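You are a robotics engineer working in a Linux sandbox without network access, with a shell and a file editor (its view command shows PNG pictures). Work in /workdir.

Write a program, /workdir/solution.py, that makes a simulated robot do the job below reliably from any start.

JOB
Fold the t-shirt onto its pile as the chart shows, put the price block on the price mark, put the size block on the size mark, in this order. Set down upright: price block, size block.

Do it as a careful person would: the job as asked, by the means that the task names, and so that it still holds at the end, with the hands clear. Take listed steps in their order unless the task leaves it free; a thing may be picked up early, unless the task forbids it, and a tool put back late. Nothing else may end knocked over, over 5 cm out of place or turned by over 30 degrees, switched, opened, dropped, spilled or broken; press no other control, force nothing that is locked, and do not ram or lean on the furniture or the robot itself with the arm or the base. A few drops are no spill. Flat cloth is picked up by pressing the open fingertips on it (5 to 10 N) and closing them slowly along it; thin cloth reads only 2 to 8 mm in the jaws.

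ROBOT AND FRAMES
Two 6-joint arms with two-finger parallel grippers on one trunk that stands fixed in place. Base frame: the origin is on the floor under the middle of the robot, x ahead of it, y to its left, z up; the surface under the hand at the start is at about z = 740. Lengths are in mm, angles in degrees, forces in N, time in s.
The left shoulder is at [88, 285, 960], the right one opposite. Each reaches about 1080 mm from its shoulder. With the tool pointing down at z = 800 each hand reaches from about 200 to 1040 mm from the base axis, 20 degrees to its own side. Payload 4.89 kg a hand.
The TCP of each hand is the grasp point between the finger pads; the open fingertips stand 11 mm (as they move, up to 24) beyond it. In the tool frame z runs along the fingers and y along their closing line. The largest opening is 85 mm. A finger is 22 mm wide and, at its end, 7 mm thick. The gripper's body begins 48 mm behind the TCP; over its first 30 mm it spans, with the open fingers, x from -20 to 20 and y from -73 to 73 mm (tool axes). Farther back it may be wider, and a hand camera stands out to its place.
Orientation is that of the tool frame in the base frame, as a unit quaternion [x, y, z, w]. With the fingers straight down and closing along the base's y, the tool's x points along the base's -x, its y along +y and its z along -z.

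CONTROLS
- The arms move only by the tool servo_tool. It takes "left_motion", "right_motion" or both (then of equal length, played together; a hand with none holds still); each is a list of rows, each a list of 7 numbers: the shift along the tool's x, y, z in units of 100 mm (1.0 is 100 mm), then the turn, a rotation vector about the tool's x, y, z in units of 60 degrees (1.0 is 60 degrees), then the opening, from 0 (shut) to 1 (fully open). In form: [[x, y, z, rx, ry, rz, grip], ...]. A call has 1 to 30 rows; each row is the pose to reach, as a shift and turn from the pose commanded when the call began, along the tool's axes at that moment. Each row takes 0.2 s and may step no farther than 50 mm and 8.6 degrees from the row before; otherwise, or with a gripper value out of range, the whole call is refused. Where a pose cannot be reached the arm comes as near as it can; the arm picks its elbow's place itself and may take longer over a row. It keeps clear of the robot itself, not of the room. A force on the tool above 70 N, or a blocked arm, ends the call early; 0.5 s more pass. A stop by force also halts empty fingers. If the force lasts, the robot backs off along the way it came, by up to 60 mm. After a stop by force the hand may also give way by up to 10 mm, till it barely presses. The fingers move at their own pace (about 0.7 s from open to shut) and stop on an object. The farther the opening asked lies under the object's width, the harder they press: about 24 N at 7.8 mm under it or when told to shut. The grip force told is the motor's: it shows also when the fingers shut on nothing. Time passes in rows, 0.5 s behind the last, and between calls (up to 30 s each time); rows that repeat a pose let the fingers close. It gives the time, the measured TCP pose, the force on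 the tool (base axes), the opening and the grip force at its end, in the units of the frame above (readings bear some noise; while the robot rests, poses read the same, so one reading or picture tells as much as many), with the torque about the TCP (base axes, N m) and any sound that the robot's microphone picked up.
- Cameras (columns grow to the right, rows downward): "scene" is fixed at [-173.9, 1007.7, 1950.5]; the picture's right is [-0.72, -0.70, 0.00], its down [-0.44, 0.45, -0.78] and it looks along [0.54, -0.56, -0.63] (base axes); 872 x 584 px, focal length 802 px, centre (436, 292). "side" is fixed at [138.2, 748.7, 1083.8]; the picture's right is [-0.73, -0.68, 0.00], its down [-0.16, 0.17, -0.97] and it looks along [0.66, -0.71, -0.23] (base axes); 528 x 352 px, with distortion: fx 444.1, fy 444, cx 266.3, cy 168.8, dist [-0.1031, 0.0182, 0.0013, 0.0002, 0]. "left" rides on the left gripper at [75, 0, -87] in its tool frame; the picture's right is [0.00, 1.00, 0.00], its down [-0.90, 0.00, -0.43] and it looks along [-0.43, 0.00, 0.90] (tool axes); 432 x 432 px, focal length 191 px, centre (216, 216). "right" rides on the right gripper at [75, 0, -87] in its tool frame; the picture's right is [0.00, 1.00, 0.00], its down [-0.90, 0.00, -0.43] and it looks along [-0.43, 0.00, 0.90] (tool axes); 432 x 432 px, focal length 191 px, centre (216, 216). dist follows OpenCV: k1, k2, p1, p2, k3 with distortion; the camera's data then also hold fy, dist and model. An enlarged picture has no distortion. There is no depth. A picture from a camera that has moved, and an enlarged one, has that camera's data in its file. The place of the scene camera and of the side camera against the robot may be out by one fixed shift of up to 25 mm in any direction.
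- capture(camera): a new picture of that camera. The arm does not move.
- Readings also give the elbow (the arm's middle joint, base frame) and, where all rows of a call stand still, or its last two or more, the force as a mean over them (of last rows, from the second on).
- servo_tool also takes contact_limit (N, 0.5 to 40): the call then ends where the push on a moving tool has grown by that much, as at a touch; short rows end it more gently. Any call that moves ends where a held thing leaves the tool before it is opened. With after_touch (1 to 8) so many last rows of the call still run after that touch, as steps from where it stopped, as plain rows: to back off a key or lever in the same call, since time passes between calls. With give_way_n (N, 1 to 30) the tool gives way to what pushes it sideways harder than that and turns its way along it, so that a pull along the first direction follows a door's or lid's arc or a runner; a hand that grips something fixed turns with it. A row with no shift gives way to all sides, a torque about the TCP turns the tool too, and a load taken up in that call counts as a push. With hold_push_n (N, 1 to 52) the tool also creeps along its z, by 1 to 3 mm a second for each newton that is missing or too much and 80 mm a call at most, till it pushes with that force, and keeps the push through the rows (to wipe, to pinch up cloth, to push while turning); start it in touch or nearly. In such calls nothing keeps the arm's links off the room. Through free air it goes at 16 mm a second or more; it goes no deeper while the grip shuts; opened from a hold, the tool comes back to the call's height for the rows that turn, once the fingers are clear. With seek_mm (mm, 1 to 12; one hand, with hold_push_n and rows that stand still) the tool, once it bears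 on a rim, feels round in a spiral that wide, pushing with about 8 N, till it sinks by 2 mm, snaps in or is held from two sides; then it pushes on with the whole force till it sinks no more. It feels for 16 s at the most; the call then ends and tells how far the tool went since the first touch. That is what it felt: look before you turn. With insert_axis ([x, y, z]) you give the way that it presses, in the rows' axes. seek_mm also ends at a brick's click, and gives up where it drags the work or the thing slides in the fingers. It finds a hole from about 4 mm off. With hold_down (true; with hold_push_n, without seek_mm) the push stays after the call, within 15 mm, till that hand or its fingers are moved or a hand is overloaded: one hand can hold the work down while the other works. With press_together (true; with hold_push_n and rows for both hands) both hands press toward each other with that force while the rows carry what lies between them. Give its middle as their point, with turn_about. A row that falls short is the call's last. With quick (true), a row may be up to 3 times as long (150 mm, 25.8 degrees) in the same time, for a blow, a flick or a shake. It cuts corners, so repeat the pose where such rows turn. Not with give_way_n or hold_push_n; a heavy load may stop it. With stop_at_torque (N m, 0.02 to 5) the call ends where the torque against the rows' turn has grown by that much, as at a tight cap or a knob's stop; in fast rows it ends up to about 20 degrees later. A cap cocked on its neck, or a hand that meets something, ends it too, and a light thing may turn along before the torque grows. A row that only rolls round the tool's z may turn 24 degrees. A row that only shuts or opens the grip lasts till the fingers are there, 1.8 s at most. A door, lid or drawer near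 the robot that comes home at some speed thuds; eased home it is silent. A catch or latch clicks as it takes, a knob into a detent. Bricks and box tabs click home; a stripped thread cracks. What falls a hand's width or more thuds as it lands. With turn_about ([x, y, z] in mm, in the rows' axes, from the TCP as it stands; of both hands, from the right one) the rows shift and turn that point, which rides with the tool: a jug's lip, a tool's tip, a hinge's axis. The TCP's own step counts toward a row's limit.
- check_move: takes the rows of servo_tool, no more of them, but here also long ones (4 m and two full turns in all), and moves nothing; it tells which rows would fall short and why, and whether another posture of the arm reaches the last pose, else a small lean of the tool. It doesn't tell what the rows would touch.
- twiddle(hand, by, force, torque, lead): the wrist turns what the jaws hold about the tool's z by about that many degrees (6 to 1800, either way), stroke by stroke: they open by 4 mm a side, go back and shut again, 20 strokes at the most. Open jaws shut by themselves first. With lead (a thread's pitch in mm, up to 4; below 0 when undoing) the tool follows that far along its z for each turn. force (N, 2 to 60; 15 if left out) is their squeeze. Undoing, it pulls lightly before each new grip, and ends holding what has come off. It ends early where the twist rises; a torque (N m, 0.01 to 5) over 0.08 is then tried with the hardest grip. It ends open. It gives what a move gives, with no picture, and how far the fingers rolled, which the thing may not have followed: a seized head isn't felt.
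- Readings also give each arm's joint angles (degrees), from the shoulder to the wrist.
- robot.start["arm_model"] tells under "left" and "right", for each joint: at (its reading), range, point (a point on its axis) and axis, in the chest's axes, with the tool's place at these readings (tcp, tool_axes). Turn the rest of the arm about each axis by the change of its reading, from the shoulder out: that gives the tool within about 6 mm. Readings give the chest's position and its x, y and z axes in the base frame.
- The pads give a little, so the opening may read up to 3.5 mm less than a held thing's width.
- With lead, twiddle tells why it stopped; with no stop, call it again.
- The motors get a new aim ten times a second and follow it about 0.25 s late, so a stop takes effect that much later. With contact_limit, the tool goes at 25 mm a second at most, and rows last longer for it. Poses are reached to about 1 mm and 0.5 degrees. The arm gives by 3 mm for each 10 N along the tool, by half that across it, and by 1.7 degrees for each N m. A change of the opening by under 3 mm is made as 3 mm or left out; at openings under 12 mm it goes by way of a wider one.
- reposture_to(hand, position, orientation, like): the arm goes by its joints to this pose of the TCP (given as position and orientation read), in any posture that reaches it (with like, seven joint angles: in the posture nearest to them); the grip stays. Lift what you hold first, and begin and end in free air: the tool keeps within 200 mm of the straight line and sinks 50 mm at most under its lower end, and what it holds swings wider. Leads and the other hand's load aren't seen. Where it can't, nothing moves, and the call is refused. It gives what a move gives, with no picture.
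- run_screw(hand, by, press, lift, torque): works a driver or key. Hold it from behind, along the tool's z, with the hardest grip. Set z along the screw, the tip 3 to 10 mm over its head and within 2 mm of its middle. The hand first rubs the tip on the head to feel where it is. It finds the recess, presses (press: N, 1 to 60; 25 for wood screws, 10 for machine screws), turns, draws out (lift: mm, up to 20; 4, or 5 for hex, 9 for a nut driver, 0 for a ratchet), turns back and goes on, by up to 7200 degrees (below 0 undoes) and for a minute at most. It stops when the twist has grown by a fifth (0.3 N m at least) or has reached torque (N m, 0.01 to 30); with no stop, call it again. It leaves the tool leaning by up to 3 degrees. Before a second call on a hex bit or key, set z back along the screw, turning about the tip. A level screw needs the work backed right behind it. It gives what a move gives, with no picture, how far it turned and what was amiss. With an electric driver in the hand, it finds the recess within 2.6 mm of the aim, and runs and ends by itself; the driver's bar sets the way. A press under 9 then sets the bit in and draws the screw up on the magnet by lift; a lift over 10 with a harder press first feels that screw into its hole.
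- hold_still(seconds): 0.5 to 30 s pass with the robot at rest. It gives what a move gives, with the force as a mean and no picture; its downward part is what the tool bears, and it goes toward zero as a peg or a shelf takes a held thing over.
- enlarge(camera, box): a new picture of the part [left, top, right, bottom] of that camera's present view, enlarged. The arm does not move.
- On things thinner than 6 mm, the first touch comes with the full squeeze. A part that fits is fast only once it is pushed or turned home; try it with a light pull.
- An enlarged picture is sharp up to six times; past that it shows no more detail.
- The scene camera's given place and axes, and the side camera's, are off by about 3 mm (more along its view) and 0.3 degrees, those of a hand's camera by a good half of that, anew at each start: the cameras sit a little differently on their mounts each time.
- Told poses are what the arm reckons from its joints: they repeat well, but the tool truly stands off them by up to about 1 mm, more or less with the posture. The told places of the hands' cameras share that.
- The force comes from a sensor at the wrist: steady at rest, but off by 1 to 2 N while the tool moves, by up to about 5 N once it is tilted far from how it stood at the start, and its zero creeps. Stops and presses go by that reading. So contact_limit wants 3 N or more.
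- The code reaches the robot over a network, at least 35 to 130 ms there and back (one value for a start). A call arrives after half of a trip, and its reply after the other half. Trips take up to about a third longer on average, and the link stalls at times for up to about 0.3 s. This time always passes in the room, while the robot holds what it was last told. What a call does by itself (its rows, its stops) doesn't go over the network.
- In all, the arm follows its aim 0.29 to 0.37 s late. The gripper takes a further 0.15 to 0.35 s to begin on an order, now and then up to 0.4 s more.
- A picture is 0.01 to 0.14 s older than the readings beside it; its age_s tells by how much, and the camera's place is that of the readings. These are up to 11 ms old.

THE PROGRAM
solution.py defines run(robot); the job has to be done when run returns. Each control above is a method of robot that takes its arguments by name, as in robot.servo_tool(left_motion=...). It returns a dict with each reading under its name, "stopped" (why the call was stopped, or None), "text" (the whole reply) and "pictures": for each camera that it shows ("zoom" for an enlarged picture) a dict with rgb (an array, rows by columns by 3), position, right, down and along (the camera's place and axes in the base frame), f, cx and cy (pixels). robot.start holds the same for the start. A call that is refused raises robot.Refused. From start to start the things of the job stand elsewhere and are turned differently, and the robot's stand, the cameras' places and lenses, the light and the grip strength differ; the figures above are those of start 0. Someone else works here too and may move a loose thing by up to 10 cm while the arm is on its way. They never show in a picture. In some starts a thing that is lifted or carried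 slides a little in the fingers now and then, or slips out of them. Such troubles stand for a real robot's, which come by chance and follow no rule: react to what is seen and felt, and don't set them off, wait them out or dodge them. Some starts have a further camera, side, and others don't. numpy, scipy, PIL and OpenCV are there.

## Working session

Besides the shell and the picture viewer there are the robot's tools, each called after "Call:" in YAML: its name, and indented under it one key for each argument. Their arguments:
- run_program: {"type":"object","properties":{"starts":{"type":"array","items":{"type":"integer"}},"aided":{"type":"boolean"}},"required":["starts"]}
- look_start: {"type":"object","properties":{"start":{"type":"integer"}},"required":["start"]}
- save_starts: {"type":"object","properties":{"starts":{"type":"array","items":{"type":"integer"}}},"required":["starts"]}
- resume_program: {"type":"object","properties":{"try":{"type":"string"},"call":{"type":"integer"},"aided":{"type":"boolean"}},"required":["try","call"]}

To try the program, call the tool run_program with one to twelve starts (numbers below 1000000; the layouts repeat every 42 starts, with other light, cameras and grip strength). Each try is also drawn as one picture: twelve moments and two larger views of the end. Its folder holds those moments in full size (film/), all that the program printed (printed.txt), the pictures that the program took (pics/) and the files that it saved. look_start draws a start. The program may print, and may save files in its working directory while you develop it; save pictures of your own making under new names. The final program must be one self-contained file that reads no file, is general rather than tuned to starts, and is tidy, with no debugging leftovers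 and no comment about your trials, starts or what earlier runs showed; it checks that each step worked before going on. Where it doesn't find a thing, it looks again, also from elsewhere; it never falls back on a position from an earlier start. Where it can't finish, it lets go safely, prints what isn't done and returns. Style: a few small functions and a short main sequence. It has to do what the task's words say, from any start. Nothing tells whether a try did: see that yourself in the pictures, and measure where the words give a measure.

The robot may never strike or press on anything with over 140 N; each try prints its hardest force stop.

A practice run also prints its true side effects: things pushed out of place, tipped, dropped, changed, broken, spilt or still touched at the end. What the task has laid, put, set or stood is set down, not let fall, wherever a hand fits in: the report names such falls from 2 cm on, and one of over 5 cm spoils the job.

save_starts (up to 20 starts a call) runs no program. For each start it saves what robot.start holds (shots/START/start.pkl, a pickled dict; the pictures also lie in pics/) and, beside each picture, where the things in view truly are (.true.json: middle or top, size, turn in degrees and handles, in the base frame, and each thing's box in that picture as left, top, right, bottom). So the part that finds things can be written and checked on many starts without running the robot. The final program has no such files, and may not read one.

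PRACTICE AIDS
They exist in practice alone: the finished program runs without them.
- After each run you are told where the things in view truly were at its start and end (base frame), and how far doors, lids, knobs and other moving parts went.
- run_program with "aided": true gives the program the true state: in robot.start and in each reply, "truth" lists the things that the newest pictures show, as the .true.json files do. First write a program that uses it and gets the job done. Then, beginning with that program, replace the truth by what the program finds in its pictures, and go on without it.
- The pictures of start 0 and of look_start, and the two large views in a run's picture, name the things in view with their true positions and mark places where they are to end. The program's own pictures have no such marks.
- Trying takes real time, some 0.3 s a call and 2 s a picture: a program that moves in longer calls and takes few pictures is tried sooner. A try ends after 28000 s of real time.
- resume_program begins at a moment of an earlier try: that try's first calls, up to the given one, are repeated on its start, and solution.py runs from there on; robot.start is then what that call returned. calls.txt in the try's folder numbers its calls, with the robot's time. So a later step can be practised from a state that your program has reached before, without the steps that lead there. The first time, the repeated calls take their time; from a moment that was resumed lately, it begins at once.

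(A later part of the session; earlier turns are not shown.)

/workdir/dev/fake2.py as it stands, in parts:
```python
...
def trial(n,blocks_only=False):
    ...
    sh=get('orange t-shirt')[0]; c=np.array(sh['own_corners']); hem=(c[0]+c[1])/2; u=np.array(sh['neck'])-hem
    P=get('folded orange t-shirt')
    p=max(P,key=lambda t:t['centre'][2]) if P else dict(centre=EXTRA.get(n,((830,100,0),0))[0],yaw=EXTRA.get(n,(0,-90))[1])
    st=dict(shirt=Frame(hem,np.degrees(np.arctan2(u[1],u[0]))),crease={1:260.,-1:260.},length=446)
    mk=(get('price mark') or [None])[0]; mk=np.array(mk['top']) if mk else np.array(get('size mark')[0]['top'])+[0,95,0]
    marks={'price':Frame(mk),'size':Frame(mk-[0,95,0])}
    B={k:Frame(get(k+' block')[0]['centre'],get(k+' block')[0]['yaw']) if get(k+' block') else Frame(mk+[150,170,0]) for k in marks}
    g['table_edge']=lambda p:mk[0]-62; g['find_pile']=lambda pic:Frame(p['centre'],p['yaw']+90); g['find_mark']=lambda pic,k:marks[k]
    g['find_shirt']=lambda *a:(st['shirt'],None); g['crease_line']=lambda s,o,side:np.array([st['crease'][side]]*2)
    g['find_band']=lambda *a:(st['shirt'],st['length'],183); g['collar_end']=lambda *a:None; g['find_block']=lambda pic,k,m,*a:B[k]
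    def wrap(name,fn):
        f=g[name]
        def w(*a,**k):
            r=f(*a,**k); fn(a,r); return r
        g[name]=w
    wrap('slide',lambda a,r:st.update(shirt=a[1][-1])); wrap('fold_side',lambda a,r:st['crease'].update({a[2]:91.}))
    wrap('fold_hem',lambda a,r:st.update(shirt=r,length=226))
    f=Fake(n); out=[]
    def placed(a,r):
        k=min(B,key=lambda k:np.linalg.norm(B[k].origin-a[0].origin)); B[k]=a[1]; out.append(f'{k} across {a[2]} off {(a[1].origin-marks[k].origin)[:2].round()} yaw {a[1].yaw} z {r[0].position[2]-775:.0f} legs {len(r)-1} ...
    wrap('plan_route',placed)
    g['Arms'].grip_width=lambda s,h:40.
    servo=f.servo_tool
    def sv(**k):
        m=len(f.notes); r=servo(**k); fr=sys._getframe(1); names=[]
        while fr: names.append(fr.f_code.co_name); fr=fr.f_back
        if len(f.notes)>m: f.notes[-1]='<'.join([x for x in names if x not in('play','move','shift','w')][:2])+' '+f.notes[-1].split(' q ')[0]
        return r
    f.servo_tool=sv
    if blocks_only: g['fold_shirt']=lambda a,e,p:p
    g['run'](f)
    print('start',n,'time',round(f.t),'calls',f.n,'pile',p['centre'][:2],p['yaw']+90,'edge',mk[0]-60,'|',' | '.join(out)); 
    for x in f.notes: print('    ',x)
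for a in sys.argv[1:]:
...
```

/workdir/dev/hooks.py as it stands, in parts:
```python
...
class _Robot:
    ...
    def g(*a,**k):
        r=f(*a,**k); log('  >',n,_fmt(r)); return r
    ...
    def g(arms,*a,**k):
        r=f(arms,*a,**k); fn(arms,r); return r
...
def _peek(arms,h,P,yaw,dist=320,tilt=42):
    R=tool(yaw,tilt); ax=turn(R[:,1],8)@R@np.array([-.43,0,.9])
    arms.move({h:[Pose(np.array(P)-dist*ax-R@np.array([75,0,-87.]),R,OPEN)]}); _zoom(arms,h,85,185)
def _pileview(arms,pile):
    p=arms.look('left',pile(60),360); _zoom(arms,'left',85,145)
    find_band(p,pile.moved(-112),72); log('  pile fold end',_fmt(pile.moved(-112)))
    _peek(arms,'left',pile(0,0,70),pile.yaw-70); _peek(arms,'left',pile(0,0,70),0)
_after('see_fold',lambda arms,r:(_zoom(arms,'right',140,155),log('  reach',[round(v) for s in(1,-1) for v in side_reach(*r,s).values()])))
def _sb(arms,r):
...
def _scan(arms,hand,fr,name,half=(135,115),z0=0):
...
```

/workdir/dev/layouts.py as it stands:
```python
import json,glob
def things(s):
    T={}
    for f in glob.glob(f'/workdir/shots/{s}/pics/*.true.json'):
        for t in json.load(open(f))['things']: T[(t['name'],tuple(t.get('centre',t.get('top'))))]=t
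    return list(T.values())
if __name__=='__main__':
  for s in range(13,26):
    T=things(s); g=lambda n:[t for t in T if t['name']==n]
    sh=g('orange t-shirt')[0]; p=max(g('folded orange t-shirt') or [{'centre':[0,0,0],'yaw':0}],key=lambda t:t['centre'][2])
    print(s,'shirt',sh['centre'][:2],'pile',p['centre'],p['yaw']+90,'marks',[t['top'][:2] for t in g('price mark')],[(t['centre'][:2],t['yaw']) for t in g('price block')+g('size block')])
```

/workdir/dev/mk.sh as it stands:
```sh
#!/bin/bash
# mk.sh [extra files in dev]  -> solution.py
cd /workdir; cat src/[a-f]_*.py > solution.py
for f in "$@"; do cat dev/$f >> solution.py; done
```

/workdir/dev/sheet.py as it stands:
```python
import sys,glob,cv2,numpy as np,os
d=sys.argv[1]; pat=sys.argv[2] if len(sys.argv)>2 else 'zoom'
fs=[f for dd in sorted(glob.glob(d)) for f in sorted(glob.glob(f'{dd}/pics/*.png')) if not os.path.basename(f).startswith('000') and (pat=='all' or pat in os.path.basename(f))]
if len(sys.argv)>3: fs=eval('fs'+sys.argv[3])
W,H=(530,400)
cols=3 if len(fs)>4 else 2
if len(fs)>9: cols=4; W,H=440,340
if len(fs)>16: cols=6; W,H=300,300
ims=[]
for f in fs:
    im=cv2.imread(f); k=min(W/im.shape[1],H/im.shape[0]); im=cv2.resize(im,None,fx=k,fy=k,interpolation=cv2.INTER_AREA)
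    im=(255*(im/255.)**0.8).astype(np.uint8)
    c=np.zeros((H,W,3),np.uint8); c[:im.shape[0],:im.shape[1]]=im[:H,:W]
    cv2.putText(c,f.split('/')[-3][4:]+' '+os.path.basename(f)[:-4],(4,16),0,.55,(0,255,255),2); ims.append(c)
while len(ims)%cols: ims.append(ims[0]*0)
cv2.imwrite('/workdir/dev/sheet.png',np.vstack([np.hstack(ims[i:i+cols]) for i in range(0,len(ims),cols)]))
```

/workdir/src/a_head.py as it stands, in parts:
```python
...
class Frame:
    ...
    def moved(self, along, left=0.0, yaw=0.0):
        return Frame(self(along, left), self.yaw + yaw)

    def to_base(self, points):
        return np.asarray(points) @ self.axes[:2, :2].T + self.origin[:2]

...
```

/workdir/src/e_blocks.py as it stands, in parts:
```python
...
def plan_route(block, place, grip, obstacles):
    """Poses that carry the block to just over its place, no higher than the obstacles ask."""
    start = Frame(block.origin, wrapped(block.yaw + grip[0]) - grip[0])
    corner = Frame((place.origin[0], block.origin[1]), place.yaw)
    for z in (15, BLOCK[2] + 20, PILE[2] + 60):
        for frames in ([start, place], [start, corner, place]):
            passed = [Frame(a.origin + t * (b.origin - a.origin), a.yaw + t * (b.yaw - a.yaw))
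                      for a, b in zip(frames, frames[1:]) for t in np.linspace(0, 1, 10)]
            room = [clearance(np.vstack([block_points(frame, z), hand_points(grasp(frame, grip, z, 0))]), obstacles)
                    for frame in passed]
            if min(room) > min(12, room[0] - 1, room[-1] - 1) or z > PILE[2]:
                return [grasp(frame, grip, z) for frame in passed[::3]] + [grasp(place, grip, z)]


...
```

```bash
cd /workdir && sed -i 's/+ \[grasp(place, grip, z)\]$/+ [grasp(place, grip, z), grasp(place, grip, 15)]/' src/e_blocks.py && grep -n "grasp(place, grip, 15)" src/e_blocks.py && python3 - <<'EOF'
h=open('/workdir/dev/hooks.py').read()
h=h.replace("""    _peek(arms,'left',pile(0,0,70),pile.yaw-70); _peek(arms,'left',pile(0,0,70),0)
""","""    _peek(arms,'left',pile(0,0,70),pile.yaw-70); _scan(arms,'left',pile,'pile',z0=62)
""")
open('/workdir/dev/hooks.py','w').write(h)
f=open('/workdir/dev/fake2.py').read()
f=f.replace("g['find_shirt']=lambda *a:(st['shirt'],None); g['crease_line']=lambda s,o,side:np.array([st['crease'][side]]*2)","g['find_shirt']=lambda *a:(st['shirt'],st['shirt'].to_base(g['SHIRT'])); g['side_reach']=lambda s,o,side:dict(left=st['crease'][side],right=st['crease'][side]); g['plan_view']=lambda *a:0; g['cloth_outline']=lambda *a:0; g['stands_at']=lambda p,k,pl:B[k] is pl")
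f=f.replace("wrap('fold_side',lambda a,r:st['crease'].update({a[2]:91.}))","wrap('turn_side_over',lambda a,r:st['crease'].update({a[3]:91.}))")
f=f.replace("wrap('fold_hem',lambda a,r:st.update(shirt=r,length=226))","wrap('turn_hem_over',lambda a,r:st.update(shirt=a[1].moved(48),length=226))")
open('/workdir/dev/fake2.py','w').write(f)
EOF
python3 dev/fake2.py $(seq 0 25) 2>&1 | cut -c1-220
```

```text
65:                return [grasp(frame, grip, z) for frame in passed[::3]] + [grasp(place, grip, z), grasp(place, grip, 15)]
start 0 time 160 calls 99 pile [790.0, 176.0] 11.0 edge 587.0 | price across (270, 10) off [0. 0.] yaw -270.0 z 14 legs 8 | size across (270, 10) off [0. 0.] yaw -270.0 z 121 legs 5
     make_way<look call 20: short {} clear (39, 'w3', 'upper', 0)
     approach<pinch call 47: short {} clear (43, 'fing', 'cam', 7)
     press<pinch call 48: short {} clear (43, 'fing', 'cam', 0)
     pinch<turn_hem_over call 49: short {} clear (45, 'w3', 'cam', 2)
     pinch<turn_hem_over call 50: short {} clear (45, 'w3', 'cam', 0)
     carry<turn_hem_over call 51: short {} clear (46, 'w3', 'cam', 0)
     carry<turn_hem_over call 52: short {} clear (46, 'w3', 'cam', 0)
     carry<turn_hem_over call 54: short {} clear (45, 'w3', 'cam', 9)
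     release<turn_hem_over call 55: short {} clear (45, 'w3', 'cam', 5)
     make_way<look call 56: short {} clear (38, 'w3', 'w2', 0)
start 1 time 162 calls 99 pile [847.0, 211.0] 4.0 edge 587.0 | price across (270, 10) off [0. 0.] yaw -270.0 z 14 legs 5 | size across (180, 10) off [0. 0.] yaw -90.0 z 56 legs 8
     make_way<look call 20: short {} clear (39, 'w3', 'upper', 0)
     approach<pinch call 47: short {} clear (43, 'fing', 'cam', 7)
     press<pinch call 48: short {} clear (43, 'fing', 'cam', 0)
     pinch<turn_hem_over call 49: short {} clear (45, 'w3', 'cam', 2)
     pinch<turn_hem_over call 50: short {} clear (45, 'w3', 'cam', 0)
     carry<turn_hem_over call 51: short {} clear (46, 'w3', 'cam', 0)
     carry<turn_hem_over call 52: short {} clear (46, 'w3', 'cam', 0)
     carry<turn_hem_over call 54: short {} clear (45, 'w3', 'cam', 9)
     release<turn_hem_over call 55: short {} clear (45, 'w3', 'cam', 5)
     make_way<look call 56: short {} clear (38, 'w3', 'w2', 0)
start 2 time 158 calls 99 pile [878.0, 70.0] 1.0 edge 587.0 | price across (90, 10) off [0. 0.] yaw -90.0 z 14 legs 5 | size across (0, 10) off [0. 0.] yaw 90.0 z 56 legs 5
     make_way<look call 20: short {} clear (39, 'w3', 'upper', 0)
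     approach<pinch call 47: short {} clear (43, 'fing', 'cam', 7)
     press<pinch call 48: short {} clear (43, 'fing', 'cam', 0)
     pinch<turn_hem_over call 49: short {} clear (45, 'w3', 'cam', 2)
     pinch<turn_hem_over call 50: short {} clear (45, 'w3', 'cam', 0)
     carry<turn_hem_over call 51: short {} clear (46, 'w3', 'cam', 0)
     carry<turn_hem_over call 52: short {} clear (46, 'w3', 'cam', 0)
     carry<turn_hem_over call 54: short {} clear (45, 'w3', 'cam', 9)
     release<turn_hem_over call 55: short {} clear (45, 'w3', 'cam', 5)
     make_way<look call 56: short {} clear (38, 'w3', 'w2', 0)
start 3 time 162 calls 99 pile [827.0, 129.0] 4.0 edge 587.0 | price across (180, 10) off [0. 0.] yaw -270.0 z 56 legs 8 | size across (0, 10) off [0. 0.] yaw 90.0 z 56 legs 5
     make_way<look call 20: short {} clear (39, 'w3', 'upper', 0)
     approach<pinch call 47: short {} clear (43, 'fing', 'cam', 7)
     press<pinch call 48: short {} clear (43, 'fing', 'cam', 0)
     pinch<turn_hem_over call 49: short {} clear (45, 'w3', 'cam', 2)
     pinch<turn_hem_over call 50: short {} clear (45, 'w3', 'cam', 0)
     carry<turn_hem_over call 51: short {} clear (46, 'w3', 'cam', 0)
     carry<turn_hem_over call 52: short {} clear (46, 'w3', 'cam', 0)
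     carry<turn_hem_over call 54: short {} clear (45, 'w3', 'cam', 9)
     release<turn_hem_over call 55: short {} clear (45, 'w3', 'cam', 5)
     make_way<look call 56: short {} clear (38, 'w3', 'w2', 0)
start 4 time 163 calls 99 pile [880.0, 131.0] 4.0 edge 637.0 | price across (0, 10) off [0. 0.] yaw 90.0 z 17 legs 5 | size across (0, 10) off [0. 0.] yaw -90.0 z 56 legs 8
     approach<pinch call 47: short {} clear (43, 'fing', 'cam', 7)
     press<pinch call 48: short {} clear (43, 'fing', 'cam', 0)
     pinch<turn_hem_over call 49: short {} clear (45, 'w3', 'cam', 2)
     pinch<turn_hem_over call 50: short {} clear (45, 'w3', 'cam', 0)
     carry<turn_hem_over call 51: short {} clear (46, 'w3', 'cam', 0)
     carry<turn_hem_over call 52: short {} clear (46, 'w3', 'cam', 0)
     carry<turn_hem_over call 54: short {} clear (45, 'w3', 'cam', 9)
     release<turn_hem_over call 55: short {} clear (45, 'w3', 'cam', 5)
     make_way<look call 56: short {} clear (42, 'w3', 'w2', 0)
start 5 time 158 calls 99 pile [806.0, 144.0] -19.0 edge 587.0 | price across (270, 10) off [0. 0.] yaw -289.0 z 53 legs 8 | size across (90, 10) off [0. 0.] yaw -90.0 z 53 legs 5
     make_way<look call 20: short {} clear (39, 'w3', 'upper', 0)
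     approach<pinch call 47: short {} clear (43, 'fing', 'cam', 7)
     press<pinch call 48: short {} clear (43, 'fing', 'cam', 0)
     pinch<turn_hem_over call 49: short {} clear (45, 'w3', 'cam', 2)
     pinch<turn_hem_over call 50: short {} clear (45, 'w3', 'cam', 0)
     carry<turn_hem_over call 51: short {} clear (46, 'w3', 'cam', 0)
     carry<turn_hem_over call 52: short {} clear (46, 'w3', 'cam', 0)
     carry<turn_hem_over call 54: short {} clear (45, 'w3', 'cam', 9)
     release<turn_hem_over call 55: short {} clear (45, 'w3', 'cam', 5)
     make_way<look call 56: short {} clear (38, 'w3', 'w2', 0)
start 6 time 161 calls 99 pile [860.0, 139.0] 10.0 edge 587.0 | price across (180, 10) off [0. 0.] yaw -90.0 z 17 legs 5 | size across (270, 10) off [0. 0.] yaw -270.0 z 53 legs 8
     make_way<look call 20: short {} clear (39, 'w3', 'upper', 0)
     approach<pinch call 47: short {} clear (43, 'fing', 'cam', 7)
     press<pinch call 48: short {} clear (43, 'fing', 'cam', 0)
     pinch<turn_hem_over call 49: short {} clear (45, 'w3', 'cam', 2)
     pinch<turn_hem_over call 50: short {} clear (45, 'w3', 'cam', 0)
     carry<turn_hem_over call 51: short {} clear (46, 'w3', 'cam', 0)
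     carry<turn_hem_over call 52: short {} clear (46, 'w3', 'cam', 0)
     carry<turn_hem_over call 54: short {} clear (45, 'w3', 'cam', 9)
     release<turn_hem_over call 55: short {} clear (45, 'w3', 'cam', 5)
     make_way<look call 56: short {} clear (38, 'w3', 'w2', 0)
start 7 time 163 calls 99 pile [854.0, 158.0] -9.0 edge 587.0 | price across (0, 10) off [0. 0.] yaw -90.0 z 56 legs 8 | size across (0, 10) off [0. 0.] yaw -90.0 z 56 legs 5
     make_way<look call 20: short {} clear (39, 'w3', 'upper', 0)
     approach<pinch call 47: short {} clear (43, 'fing', 'cam', 7)
     press<pinch call 48: short {} clear (43, 'fing', 'cam', 0)
     pinch<turn_hem_over call 49: short {} clear (45, 'w3', 'cam', 2)
     pinch<turn_hem_over call 50: short {} clear (45, 'w3', 'cam', 0)
     carry<turn_hem_over call 51: short {} clear (46, 'w3', 'cam', 0)
     carry<turn_hem_over call 52: short {} clear (46, 'w3', 'cam', 0)
     carry<turn_hem_over call 54: short {} clear (45, 'w3', 'cam', 9)
     release<turn_hem_over call 55: short {} clear (45, 'w3', 'cam', 5)
     make_way<look call 56: short {} clear (38, 'w3', 'w2', 0)
start 8 time 162 calls 99 pile [801.0, 129.0] 26.0 edge 587.0 | price across (0, 10) off [-4.  0.] yaw -90.0 z 17 legs 5 | size across (90, 10) off [0. 0.] yaw -90.0 z 121 legs 5
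     make_way<look call 20: short {} clear (39, 'w3', 'upper', 0)
     approach<pinch call 47: short {} clear (43, 'fing', 'cam', 7)
     press<pinch call 48: short {} clear (43, 'fing', 'cam', 0)
     pinch<turn_hem_over call 49: short {} clear (45, 'w3', 'cam', 2)
     pinch<turn_hem_over call 50: short {} clear (45, 'w3', 'cam', 0)
     carry<turn_hem_over call 51: short {} clear (46, 'w3', 'cam', 0)
     carry<turn_hem_over call 52: short {} clear (46, 'w3', 'cam', 0)
     carry<turn_hem_over call 54: short {} clear (45, 'w3', 'cam', 9)
     release<turn_hem_over call 55: short {} clear (45, 'w3', 'cam', 5)
     make_way<look call 56: short {} clear (38, 'w3', 'w2', 0)
start 9 time 159 calls 99 pile [892.0, 118.0] 7.0 edge 587.0 | price across (0, 10) off [0. 0.] yaw -90.0 z 17 legs 5 | size across (90, 10) off [0. 0.] yaw -90.0 z 53 legs 5
     make_way<look call 20: short {} clear (39, 'w3', 'upper', 0)
     approach<pinch call 47: short {} clear (43, 'fing', 'cam', 7)
     press<pinch call 48: short {} clear (43, 'fing', 'cam', 0)
     pinch<turn_hem_over call 49: short {} clear (45, 'w3', 'cam', 2)
     pinch<turn_hem_over call 50: short {} clear (45, 'w3', 'cam', 0)
     carry<turn_hem_over call 51: short {} clear (46, 'w3', 'cam', 0)
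     carry<turn_hem_over call 52: short {} clear (46, 'w3', 'cam', 0)
     carry<turn_hem_over call 54: short {} clear (45, 'w3', 'cam', 9)
     release<turn_hem_over call 55: short {} clear (45, 'w3', 'cam', 5)
     make_way<look call 56: short {} clear (38, 'w3', 'w2', 0)
start 10 time 159 calls 99 pile [761.0, 161.0] -3.0 edge 587.0 | price across (270, 10) off [-12.   0.] yaw -273.0 z 14 legs 8 | size across (270, 10) off [-18.   0.] yaw -270.0 z 53 legs 8
     make_way<look call 20: short {} clear (39, 'w3', 'upper', 0)
     approach<pinch call 47: short {} clear (43, 'fing', 'cam', 7)
     press<pinch call 48: short {} clear (43, 'fing', 'cam', 0)
     pinch<turn_hem_over call 49: short {} clear (45, 'w3', 'cam', 2)
     pinch<turn_hem_over call 50: short {} clear (45, 'w3', 'cam', 0)
     carry<turn_hem_over call 51: short {} clear (46, 'w3', 'cam', 0)
     carry<turn_hem_over call 52: short {} clear (46, 'w3', 'cam', 0)
     carry<turn_hem_over call 54: short {} clear (45, 'w3', 'cam', 9)
     release<turn_hem_over call 55: short {} clear (45, 'w3', 'cam', 5)
     make_way<look call 56: short {} clear (38, 'w3', 'w2', 0)
start 11 time 164 calls 99 pile [807.0, 197.0] 7.0 edge 637.0 | price across (270, 10) off [0. 6.] yaw -360.0 z 53 legs 5 | size across (270, 10) off [-18.   0.] yaw -263.0 z 121 legs 5
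     approach<pinch call 47: short {} clear (43, 'fing', 'cam', 7)
     press<pinch call 48: short {} clear (43, 'fing', 'cam', 0)
     pinch<turn_hem_over call 49: short {} clear (45, 'w3', 'cam', 2)
     pinch<turn_hem_over call 50: short {} clear (45, 'w3', 'cam', 0)
     carry<turn_hem_over call 51: short {} clear (46, 'w3', 'cam', 0)
     carry<turn_hem_over call 52: short {} clear (46, 'w3', 'cam', 0)
     carry<turn_hem_over call 54: short {} clear (46, 'w3', 'cam', 0)
     release<turn_hem_over call 55: short {} clear (46, 'w3', 'cam', 0)
     make_way<look call 56: short {} clear (42, 'w3', 'w2', 0)
start 12 time 161 calls 99 pile [795.0, 112.0] 6.0 edge 587.0 | price across (90, 10) off [0. 0.] yaw -90.0 z 14 legs 8 | size across (90, 10) off [0. 0.] yaw -90.0 z 53 legs 8
     make_way<look call 20: short {} clear (39, 'w3', 'upper', 0)
     approach<pinch call 47: short {} clear (43, 'fing', 'cam', 7)
     press<pinch call 48: short {} clear (43, 'fing', 'cam', 0)
     pinch<turn_hem_over call 49: short {} clear (45, 'w3', 'cam', 2)
     pinch<turn_hem_over call 50: short {} clear (45, 'w3', 'cam', 0)
     carry<turn_hem_over call 51: short {} clear (46, 'w3', 'cam', 0)
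     carry<turn_hem_over call 52: short {} clear (46, 'w3', 'cam', 0)
     carry<turn_hem_over call 54: short {} clear (45, 'w3', 'cam', 9)
     release<turn_hem_over call 55: short {} clear (45, 'w3', 'cam', 5)
     make_way<look call 56: short {} clear (38, 'w3', 'w2', 0)
start 13 time 163 calls 99 pile (848, 90) -22 edge 587.0 | price across (180, 30) off [0. 0.] yaw -270.0 z 54 legs 8 | size across (180, 10) off [0. 0.] yaw -90.0 z 56 legs 5
     make_way<look call 20: short {} clear (39, 'w3', 'upper', 0)
     approach<pinch call 47: short {} clear (43, 'fing', 'cam', 7)
     press<pinch call 48: short {} clear (43, 'fing', 'cam', 0)
     pinch<turn_hem_over call 49: short {} clear (45, 'w3', 'cam', 2)
     pinch<turn_hem_over call 50: short {} clear (45, 'w3', 'cam', 0)
     carry<turn_hem_over call 51: short {} clear (46, 'w3', 'cam', 0)
     carry<turn_hem_over call 52: short {} clear (46, 'w3', 'cam', 0)
     carry<turn_hem_over call 54: short {} clear (45, 'w3', 'cam', 9)
     release<turn_hem_over call 55: short {} clear (45, 'w3', 'cam', 5)
     make_way<look call 56: short {} clear (38, 'w3', 'w2', 0)
start 14 time 162 calls 99 pile [773.0, 166.0] -6.0 edge 587.0 | price across (270, 10) off [0. 0.] yaw -270.0 z 14 legs 8 | size across (270, 10) off [-4.  0.] yaw -276.0 z 53 legs 8
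     make_way<look call 20: short {} clear (39, 'w3', 'upper', 0)
     approach<pinch call 47: short {} clear (43, 'fing', 'cam', 7)
     press<pinch call 48: short {} clear (43, 'fing', 'cam', 0)
     pinch<turn_hem_over call 49: short {} clear (45, 'w3', 'cam', 2)
     pinch<turn_hem_over call 50: short {} clear (45, 'w3', 'cam', 0)
     carry<turn_hem_over call 51: short {} clear (46, 'w3', 'cam', 0)
     carry<turn_hem_over call 52: short {} clear (46, 'w3', 'cam', 0)
     carry<turn_hem_over call 54: short {} clear (45, 'w3', 'cam', 9)
     release<turn_hem_over call 55: short {} clear (45, 'w3', 'cam', 5)
     make_way<look call 56: short {} clear (38, 'w3', 'w2', 0)
start 15 time 162 calls 99 pile [837.0, 165.0] 15.0 edge 637.0 | price across (0, 10) off [-6.  6.] yaw -90.0 z 17 legs 5 | size across (270, 10) off [0. 0.] yaw -270.0 z 121 legs 5
     approach<pinch call 47: short {} clear (43, 'fing', 'cam', 7)
     press<pinch call 48: short {} clear (43, 'fing', 'cam', 0)
     pinch<turn_hem_over call 49: short {} clear (45, 'w3', 'cam', 2)
     pinch<turn_hem_over call 50: short {} clear (45, 'w3', 'cam', 0)
     carry<turn_hem_over call 51: short {} clear (46, 'w3', 'cam', 0)
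     carry<turn_hem_over call 52: short {} clear (46, 'w3', 'cam', 0)
     carry<turn_hem_over call 54: short {} clear (45, 'w3', 'cam', 9)
     release<turn_hem_over call 55: short {} clear (45, 'w3', 'cam', 5)
     make_way<look call 56: short {} clear (42, 'w3', 'w2', 0)
start 16 time 163 calls 99 pile (830, 100) 0 edge 637.0 | price across (90, 10) off [0. 0.] yaw -90.0 z 53 legs 8 | size across (270, 10) off [0. 0.] yaw -270.0 z 53 legs 8
     approach<pinch call 47: short {} clear (43, 'fing', 'cam', 7)
     press<pinch call 48: short {} clear (43, 'fing', 'cam', 0)
     pinch<turn_hem_over call 49: short {} clear (45, 'w3', 'cam', 2)
     pinch<turn_hem_over call 50: short {} clear (45, 'w3', 'cam', 0)
     carry<turn_hem_over call 51: short {} clear (46, 'w3', 'cam', 0)
     carry<turn_hem_over call 52: short {} clear (46, 'w3', 'cam', 0)
     carry<turn_hem_over call 54: short {} clear (45, 'w3', 'cam', 9)
     release<turn_hem_over call 55: short {} clear (45, 'w3', 'cam', 5)
     make_way<look call 56: short {} clear (41, 'w3', 'w2', 0)
start 17 time 160 calls 99 pile [766.0, 144.0] 22.0 edge 587.0 | price across (270, 10) off [-28.   6.] yaw -270.0 z 14 legs 8 | size across (270, 10) off [0. 0.] yaw -248.0 z 121 legs 5
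     make_way<look call 20: short {} clear (39, 'w3', 'upper', 0)
     approach<pinch call 47: short {} clear (43, 'fing', 'cam', 7)
     press<pinch call 48: short {} clear (43, 'fing', 'cam', 0)
     pinch<turn_hem_over call 49: short {} clear (45, 'w3', 'cam', 2)
     pinch<turn_hem_over call 50: short {} clear (45, 'w3', 'cam', 0)
     carry<turn_hem_over call 51: short {} clear (46, 'w3', 'cam', 0)
     carry<turn_hem_over call 52: short {} clear (46, 'w3', 'cam', 0)
     carry<turn_hem_over call 54: short {} clear (45, 'w3', 'cam', 9)
     release<turn_hem_over call 55: short {} clear (45, 'w3', 'cam', 5)
     make_way<look call 56: short {} clear (38, 'w3', 'w2', 0)
start 18 time 163 calls 99 pile [768.0, 84.0] 1.0 edge 587.0 | price across (90, 10) off [-8.  0.] yaw -90.0 z 53 legs 8 | size across (90, 10) off [-6.  0.] yaw -90.0 z 121 legs 5
     make_way<look call 20: short {} clear (39, 'w3', 'upper', 0)
     approach<pinch call 47: short {} clear (43, 'fing', 'cam', 7)
     press<pinch call 48: short {} clear (43, 'fing', 'cam', 0)
     pinch<turn_hem_over call 49: short {} clear (45, 'w3', 'cam', 2)
     pinch<turn_hem_over call 50: short {} clear (45, 'w3', 'cam', 0)
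     carry<turn_hem_over call 51: short {} clear (46, 'w3', 'cam', 0)
     carry<turn_hem_over call 52: short {} clear (46, 'w3', 'cam', 0)
     carry<turn_hem_over call 54: short {} clear (45, 'w3', 'cam', 9)
     release<turn_hem_over call 55: short {} clear (45, 'w3', 'cam', 5)
     make_way<look call 56: short {} clear (38, 'w3', 'w2', 0)
start 19 time 163 calls 99 pile [805.0, 109.0] 0.0 edge 637.0 | price across (90, 10) off [-20.   0.] yaw -90.0 z 14 legs 8 | size across (270, 10) off [-20.   0.] yaw -270.0 z 53 legs 8
     approach<pinch call 47: short {} clear (43, 'fing', 'cam', 7)
     press<pinch call 48: short {} clear (43, 'fing', 'cam', 0)
     pinch<turn_hem_over call 49: short {} clear (45, 'w3', 'cam', 2)
     pinch<turn_hem_over call 50: short {} clear (45, 'w3', 'cam', 0)
     carry<turn_hem_over call 51: short {} clear (46, 'w3', 'cam', 0)
     carry<turn_hem_over call 52: short {} clear (46, 'w3', 'cam', 0)
     carry<turn_hem_over call 54: short {} clear (45, 'w3', 'cam', 9)
     release<turn_hem_over call 55: short {} clear (45, 'w3', 'cam', 5)
     make_way<look call 56: short {} clear (41, 'w3', 'w2', 0)
start 20 time 166 calls 99 pile [811.0, 144.0] 2.0 edge 587.0 | price across (0, 30) off [-4.  0.] yaw 90.0 z 54 legs 8 | size across (180, 10) off [-2.  0.] yaw -90.0 z 56 legs 8
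     make_way<look call 20: short {} clear (39, 'w3', 'upper', 0)
     approach<pinch call 47: short {} clear (43, 'fing', 'cam', 7)
     press<pinch call 48: short {} clear (43, 'fing', 'cam', 0)
     pinch<turn_hem_over call 49: short {} clear (45, 'w3', 'cam', 2)
     pinch<turn_hem_over call 50: short {} clear (45, 'w3', 'cam', 0)
     carry<turn_hem_over call 51: short {} clear (46, 'w3', 'cam', 0)
     carry<turn_hem_over call 52: short {} clear (46, 'w3', 'cam', 0)
     carry<turn_hem_over call 54: short {} clear (45, 'w3', 'cam', 9)
     release<turn_hem_over call 55: short {} clear (45, 'w3', 'cam', 5)
     make_way<look call 56: short {} clear (38, 'w3', 'w2', 0)
start 21 time 164 calls 99 pile [763.0, 127.0] -14.0 edge 587.0 | price across (90, 10) off [0. 0.] yaw -104.0 z 53 legs 8 | size across (270, 10) off [-22.   6.] yaw -284.0 z 53 legs 8
     make_way<look call 20: short {} clear (39, 'w3', 'upper', 0)
     approach<pinch call 47: short {} clear (43, 'fing', 'cam', 7)
     press<pinch call 48: short {} clear (43, 'fing', 'cam', 0)
     pinch<turn_hem_over call 49: short {} clear (45, 'w3', 'cam', 2)
     pinch<turn_hem_over call 50: short {} clear (45, 'w3', 'cam', 0)
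     carry<turn_hem_over call 51: short {} clear (46, 'w3', 'cam', 0)
     carry<turn_hem_over call 52: short {} clear (46, 'w3', 'cam', 0)
     carry<turn_hem_over call 54: short {} clear (45, 'w3', 'cam', 9)
     release<turn_hem_over call 55: short {} clear (45, 'w3', 'cam', 5)
     make_way<look call 56: short {} clear (38, 'w3', 'w2', 0)
start 22 time 162 calls 99 pile [802.0, 150.0] 12.0 edge 587.0 | price across (90, 10) off [0. 0.] yaw -90.0 z 14 legs 8 | size across (90, 10) off [0. 0.] yaw -90.0 z 53 legs 8
     make_way<look call 20: short {} clear (39, 'w3', 'upper', 0)
     approach<pinch call 47: short {} clear (43, 'fing', 'cam', 7)
     press<pinch call 48: short {} clear (43, 'fing', 'cam', 0)
     pinch<turn_hem_over call 49: short {} clear (45, 'w3', 'cam', 2)
     pinch<turn_hem_over call 50: short {} clear (45, 'w3', 'cam', 0)
     carry<turn_hem_over call 51: short {} clear (46, 'w3', 'cam', 0)
     carry<turn_hem_over call 52: short {} clear (46, 'w3', 'cam', 0)
     carry<turn_hem_over call 54: short {} clear (45, 'w3', 'cam', 9)
     release<turn_hem_over call 55: short {} clear (45, 'w3', 'cam', 5)
     make_way<look call 56: short {} clear (38, 'w3', 'w2', 0)
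start 23 time 160 calls 99 pile [833.0, 136.0] 15.0 edge 587.0 | price across (180, 10) off [0. 0.] yaw -270.0 z 56 legs 5 | size across (90, 10) off [0. 0.] yaw -90.0 z 53 legs 8
     make_way<look call 20: short {} clear (39, 'w3', 'upper', 0)
     approach<pinch call 47: short {} clear (43, 'fing', 'cam', 7)
     press<pinch call 48: short {} clear (43, 'fing', 'cam', 0)
     pinch<turn_hem_over call 49: short {} clear (45, 'w3', 'cam', 2)
     pinch<turn_hem_over call 50: short {} clear (45, 'w3', 'cam', 0)
     carry<turn_hem_over call 51: short {} clear (46, 'w3', 'cam', 0)
     carry<turn_hem_over call 52: short {} clear (46, 'w3', 'cam', 0)
     carry<turn_hem_over call 54: short {} clear (45, 'w3', 'cam', 9)
     release<turn_hem_over call 55: short {} clear (45, 'w3', 'cam', 5)
     make_way<look call 56: short {} clear (38, 'w3', 'w2', 0)
start 24 time 161 calls 99 pile [852.0, 165.0] 5.0 edge 587.0 | price across (90, 10) off [0. 0.] yaw -90.0 z 14 legs 5 | size across (0, 10) off [0. 0.] yaw -90.0 z 56 legs 8
     make_way<look call 20: short {} clear (39, 'w3', 'upper', 0)
     approach<pinch call 47: short {} clear (43, 'fing', 'cam', 7)
     press<pinch call 48: short {} clear (43, 'fing', 'cam', 0)
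     pinch<turn_hem_over call 49: short {} clear (45, 'w3', 'cam', 2)
     pinch<turn_hem_over call 50: short {} clear (45, 'w3', 'cam', 0)
     carry<turn_hem_over call 51: short {} clear (46, 'w3', 'cam', 0)
     carry<turn_hem_over call 52: short {} clear (46, 'w3', 'cam', 0)
     carry<turn_hem_over call 54: short {} clear (45, 'w3', 'cam', 9)
     release<turn_hem_over call 55: short {} clear (45, 'w3', 'cam', 5)
     make_way<look call 56: short {} clear (38, 'w3', 'w2', 0)
start 25 time 156 calls 99 pile [796.0, 1.0] 3.0 edge 587.0 | price across (90, 10) off [0. 0.] yaw -90.0 z 14 legs 5 | size across (270, 10) off [0. 0.] yaw -270.0 z 53 legs 8
     make_way<look call 20: short {} clear (37, 'w3', 'upper', 0)
     approach<pinch call 47: short {} clear (43, 'fing', 'cam', 8)
     press<pinch call 48: short {} clear (43, 'fing', 'cam', 0)
     pinch<turn_hem_over call 49: short {} clear (45, 'w3', 'cam', 2)
     pinch<turn_hem_over call 50: short {} clear (45, 'w3', 'cam', 0)
     carry<turn_hem_over call 51: short {} clear (46, 'w3', 'cam', 0)
     carry<turn_hem_over call 52: short {} clear (46, 'w3', 'cam', 0)
     carry<turn_hem_over call 54: short {} clear (45, 'w3', 'cam', 9)
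     release<turn_hem_over call 55: short {} clear (45, 'w3', 'cam', 5)
     make_way<look call 56: short {} clear (38, 'w3', 'w2', 0)
     lay_on_pile<turn_onto_pile call 70: short {'left': 8} clear (164, 'grip', 'grip', 7)
     lay_on_pile<turn_onto_pile call 71: short {'left': 10} clear (248, 'grip', 'grip', 0)
```

```bash
cd /workdir && sed -i "s/    for x in f.notes: print('    ',x)/    for x in f.notes:\n        if 'short {}' not in x or int(x.split('clear (')[1].split(',')[0])<37: print('    ',x)/" dev/fake2.py && dev/mk.sh hooks.py && python3 -c "import ast;ast.parse(open('solution.py').read())"
```

```text
(no output)
```

Call:
run_program:
  starts: [6,12,4,10]
  aided: true

```text
start 6: the program ran to its end; ended at 223 s after 124 calls; force stops 0; side effects: none; picture: runs/024_start6/film.png
truly, at the start (base frame, mm): orange t-shirt middle [840.0, -281.0, 742.0], its own corners (two of the hem, then the upper outer ends) [[616.0, -458.0, 742.0], [601.0, -125.0, 742.0], [943.0, -24.0, 743.0], [966.0, -528.0, 743.0]], the middle of its top edge [1043.0, -272.0, 742.0], 100% lying open; price block middle [666.0, 284.0, 757.0], turned -170.0 degrees; price mark top [647.0, 190.0, 740.0], turned -90.0 degrees; size block middle [775.0, 318.0, 757.0], turned 53.0 degrees; size mark top [647.0, 95.0, 740.0], turned -90.0 degrees; folded orange t-shirt middle [860.0, 139.0, 792.0], turned -80.0 degrees; folded orange t-shirt middle [872.0, 144.0, 771.0], turned -79.0 degrees
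truly, at the end (base frame, mm): orange t-shirt middle [852.0, 147.0, 823.0], its own corners (two of the hem, then the upper outer ends) [[919.0, 218.0, 811.0], [939.0, 114.0, 805.0], [837.0, 198.0, 834.0], [875.0, 114.0, 828.0]], the middle of its top edge [945.0, 173.0, 804.0], 25% lying open; price block middle [659.0, 27.0, 757.0], turned -74.0 degrees; price mark top [647.0, 190.0, 740.0], turned -90.0 degrees; size block middle [650.0, 95.0, 757.0], turned 90.0 degrees; size mark top [647.0, 95.0, 740.0], turned -90.0 degrees; folded orange t-shirt middle [860.0, 139.0, 792.0], turned -80.0 degrees; folded orange t-shirt middle [872.0, 144.0, 771.0], turned -79.0 degrees; folded orange t-shirt middle [865.0, 149.0, 750.0], turned -82.0 degrees

start 12: the program ran to its end; ended at 199 s after 114 calls; force stops 0; side effects: none; picture: runs/024_start12/film.png
truly, at the start (base frame, mm): orange t-shirt middle [840.0, -269.0, 742.0], its own corners (two of the hem, then the upper outer ends) [[620.0, -451.0, 742.0], [598.0, -119.0, 742.0], [938.0, -9.0, 743.0], [972.0, -513.0, 743.0]], the middle of its top edge [1042.0, -255.0, 742.0], 100% lying open; price block middle [767.0, 283.0, 757.0], turned -113.0 degrees; price mark top [647.0, 190.0, 740.0], turned -90.0 degrees; size block middle [885.0, 335.0, 757.0], turned -173.0 degrees; size mark top [647.0, 95.0, 740.0], turned -90.0 degrees; folded orange t-shirt middle [795.0, 112.0, 792.0], turned -84.0 degrees; folded orange t-shirt middle [808.0, 116.0, 771.0], turned -83.0 degrees; folded orange t-shirt middle [801.0, 119.0, 750.0], turned -86.0 degrees
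truly, at the end (base frame, mm): orange t-shirt middle [810.0, 114.0, 825.0], its own corners (two of the hem, then the upper outer ends) [[867.0, 141.0, 808.0], [868.0, 55.0, 808.0], [861.0, 168.0, 822.0], [881.0, 95.0, 803.0]], the middle of its top edge [907.0, 108.0, 804.0], 24% lying open; price block middle [651.0, 31.0, 757.0], turned -86.0 degrees; price mark top [647.0, 190.0, 740.0], turned -90.0 degrees; size block middle [644.0, 98.0, 757.0], turned -90.0 degrees; size mark top [647.0, 95.0, 740.0], turned -90.0 degrees; folded orange t-shirt middle [795.0, 112.0, 792.0], turned -84.0 degrees; folded orange t-shirt middle [808.0, 116.0, 771.0], turned -83.0 degrees; folded orange t-shirt middle [801.0, 119.0, 750.0], turned -86.0 degrees

start 4: the program ran to its end; ended at 204 s after 116 calls; force stops 0; side effects: none; picture: runs/024_start4/film.png
truly, at the start (base frame, mm): orange t-shirt middle [897.0, -301.0, 742.0], its own corners (two of the hem, then the upper outer ends) [[667.0, -471.0, 742.0], [663.0, -138.0, 742.0], [1009.0, -48.0, 743.0], [1014.0, -552.0, 742.0]], the middle of its top edge [1100.0, -299.0, 742.0], 100% lying open; price block middle [694.0, 253.0, 757.0], turned 39.0 degrees; price mark top [697.0, 190.0, 740.0], turned -90.0 degrees; size block middle [800.0, 339.0, 757.0], turned -26.0 degrees; size mark top [697.0, 95.0, 740.0], turned -90.0 degrees; folded orange t-shirt middle [880.0, 131.0, 792.0], turned -86.0 degrees; folded orange t-shirt middle [892.0, 134.0, 771.0], turned -85.0 degrees; folded orange t-shirt middle [886.0, 137.0, 750.0], turned -88.0 degrees
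truly, at the end (base frame, mm): orange t-shirt middle [891.0, 142.0, 826.0], its own corners (two of the hem, then the upper outer ends) [[919.0, 228.0, 803.0], [925.0, 107.0, 804.0], [927.0, 191.0, 836.0], [951.0, 113.0, 822.0]], the middle of its top edge [976.0, 152.0, 806.0], 22% lying open; price block middle [698.0, 42.0, 757.0], turned 90.0 degrees; price mark top [697.0, 190.0, 740.0], turned -90.0 degrees; size block middle [699.0, 97.0, 757.0], turned -90.0 degrees; size mark top [697.0, 95.0, 740.0], turned -90.0 degrees; folded orange t-shirt middle [880.0, 131.0, 792.0], turned -86.0 degrees; folded orange t-shirt middle [892.0, 134.0, 771.0], turned -85.0 degrees; folded orange t-shirt middle [886.0, 137.0, 750.0], turned -88.0 degrees

start 10: the program ran to its end; ended at 207 s after 114 calls; force stops 0; side effects: none; picture: runs/024_start10/film.png
truly, at the start (base frame, mm): orange t-shirt middle [841.0, -305.0, 742.0], its own corners (two of the hem, then the upper outer ends) [[622.0, -488.0, 742.0], [598.0, -156.0, 742.0], [937.0, -45.0, 743.0], [974.0, -548.0, 743.0]], the middle of its top edge [1043.0, -290.0, 742.0], 100% lying open; price block middle [643.0, 336.0, 757.0], turned 76.0 degrees; price mark top [647.0, 190.0, 740.0], turned -90.0 degrees; size block middle [837.0, 351.0, 757.0], turned 108.0 degrees; size mark top [647.0, 95.0, 740.0], turned -90.0 degrees; folded orange t-shirt middle [761.0, 161.0, 792.0], turned -93.0 degrees; folded orange t-shirt middle [772.0, 157.0, 771.0], turned -92.0 degrees; folded orange t-shirt middle [765.0, 160.0, 750.0], turned -95.0 degrees
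truly, at the end (base frame, mm): orange t-shirt middle [779.0, 162.0, 822.0], its own corners (two of the hem, then the upper outer ends) [[839.0, 235.0, 807.0], [826.0, 121.0, 806.0], [885.0, 111.0, 793.0], [872.0, 201.0, 803.0]], the middle of its top edge [845.0, 93.0, 823.0], 26% lying open; price block middle [635.0, 26.0, 757.0], turned 91.0 degrees; price mark top [647.0, 190.0, 740.0], turned -90.0 degrees; size block middle [631.0, 98.0, 757.0], turned 93.0 degrees; size mark top [647.0, 95.0, 740.0], turned -90.0 degrees; folded orange t-shirt middle [766.0, 159.0, 792.0], turned -91.0 degrees; folded orange t-shirt middle [774.0, 156.0, 771.0], turned -92.0 degrees; folded orange t-shirt middle [767.0, 160.0, 750.0], turned -95.0 degrees
```

```bash
cd /workdir; sed -n '/\[8[0-9]\] make_way/,$p' runs/024_start12/log.txt | grep -v truth | cut -c1-130 | tail -42; python3 dev/sheet.py 'runs/024_start*' zoom; cd dev; python3 scan.py '../runs/024*/scan*'
```

```text
[84] enlarge left
[85] make_way<g t=155 | l [ 742  113 1093] e[ 0.9 -0.7  2.6] F[ 0.4 -0.9 -0.2] w85.2 f0.1 
[86] enlarge left
[87] make_way<g t=156 | l [ 811  189 1090] e[ 0.   0.3 -0.3] F[ 0.5 -0.5 -0.5] w85.2 f0.0 
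[88] enlarge left
[89] make_way<look t=159 | l [ 779  291 1040] e[ 0.9 -1.  -0.4] F[ 0.  -0.9 -0.1] w85.2 f0.1 
[90] capture left
  > find_block F(768,284,66.8)
  > find_block F(884,337,6.0)
  > plan_grasp ((270 10) F(648,192,-270.0))
[91] approach<pick_up t=162 | l [766 286 864] e[ 0.9  0.4 -0.2] F[ 0.2 -1.6  0.5] w85.2 f0.1 
[92] capture left
  > find_block F(767,285,67.1)
[93] approach<pick_up t=163 | l [764 287 809] e[0.7 0.4 0. ] F[ 0.4 -1.5  0.7] w77.2 f0.0 
[94] pick_up<set_block t=165 | l [764 286 774] e[0.6 0.1 0.2] F[ 1.  -1.   0.6] w77.2 f0.1 
[95] pick_up<set_block t=168 | l [764 287 774] e[1.  0.8 0.1] F[ 0.6 -1.3  0.8] w54.9 f20.6 
[96] put_down<set_block t=171 | l [645 193 789] e[0.3 0.8 0.1] F[ 0.7 -0.5 -0.5] w54.9 f20.9 
[97] put_down<set_block t=173 | l [645 193 774] e[0.4 0.7 9.4] F[ 0.8 -1.1  1.6] w54.9 f20.5 stopped in row 7 (left hand): the for
[98] put_down<set_block t=174 | l [645 193 774] e[ 0.   0.  -0.1] F[ 0.6 -1.6  0.8] w66.0 f0.1 
[99] put_down<set_block t=176 | l [645 193 894] e[-0.1  0.5  0.1] F[ 0.4 -1.7  0.8] w66.0 f0.0 
[100] make_way<look t=177 | l [ 638  193 1040] e[-0.1  0.8 -0.4] F[ 0.1 -0.7 -0.6] w85.2 f0.1 
[101] capture left
  > stands_at True
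[102] make_way<look t=179 | l [ 778  293 1040] e[-0.5  0.9  0. ] F[ 0.  -0.6  0.1] w85.2 f0.1 
[103] capture left
  > find_block None
  > find_block F(884,337,6.3)
  > plan_grasp ((270 10) F(647,98,-270.0))
[104] approach<pick_up t=182 | l [884 341 864] e[-0.2  0.7  0. ] F[0.6 0.  0.8] w85.2 f0.1 
[105] capture left
  > find_block F(886,337,7.5)
[106] approach<pick_up t=184 | l [885 341 809] e[-0.2  0.8 -0.2] F[ 0.8 -1.1  0. ] w76.9 f0.1 
[107] pick_up<set_block t=186 | l [886 341 773] e[-0.1  0.7 -0.5] F[-0.1 -0.7  0.5] w76.9 f0.1 
[108] pick_up<set_block t=188 | l [886 341 774] e[-0.1  0.7 -0.3] F[-0.5 -0.7  0.7] w55.2 f20.8 
[109] put_down<set_block t=193 | l [643  99 789] e[-0.4  0.6 -0.1] F[ 0.  -1.1  0. ] w55.2 f20.6 
[110] put_down<set_block t=194 | l [643  98 789] e[-0.3  0.4 23.8] F[ 0.3 -0.9  1.1] w55.2 f20.6 stopped in row 3 (left hand): the
[111] put_down<set_block t=196 | l [643  98 789] e[-0.1  0.   0. ] F[ 0.4 -0.1 -0.1] w66.0 f0.1 
[112] put_down<set_block t=197 | l [643  98 908] e[-0.3  0.1 -0.6] F[ 0.1 -1.3  0.1] w66.0 f0.1 
[113] make_way<look t=198 | l [ 636   98 1040] e[-0.8 -0.1 -0.4] F[-0.1 -0.4 -0.1] w84.9 f0.1 
[114] capture left
  > stands_at True
wall 636
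024/10_088_pile z pct 5,25,50,75,95,99.5: [20. 32. 40. 42. 52. 54.]
024/12_088_pile z pct 5,25,50,75,95,99.5: [14. 28. 36. 42. 48. 53.]
024/4_090_pile z pct 5,25,50,75,95,99.5: [17. 29. 41. 48. 58. 60.]
024/6_089_pile z pct 5,25,50,75,95,99.5: [17. 24. 34. 40. 44. 44.]
```

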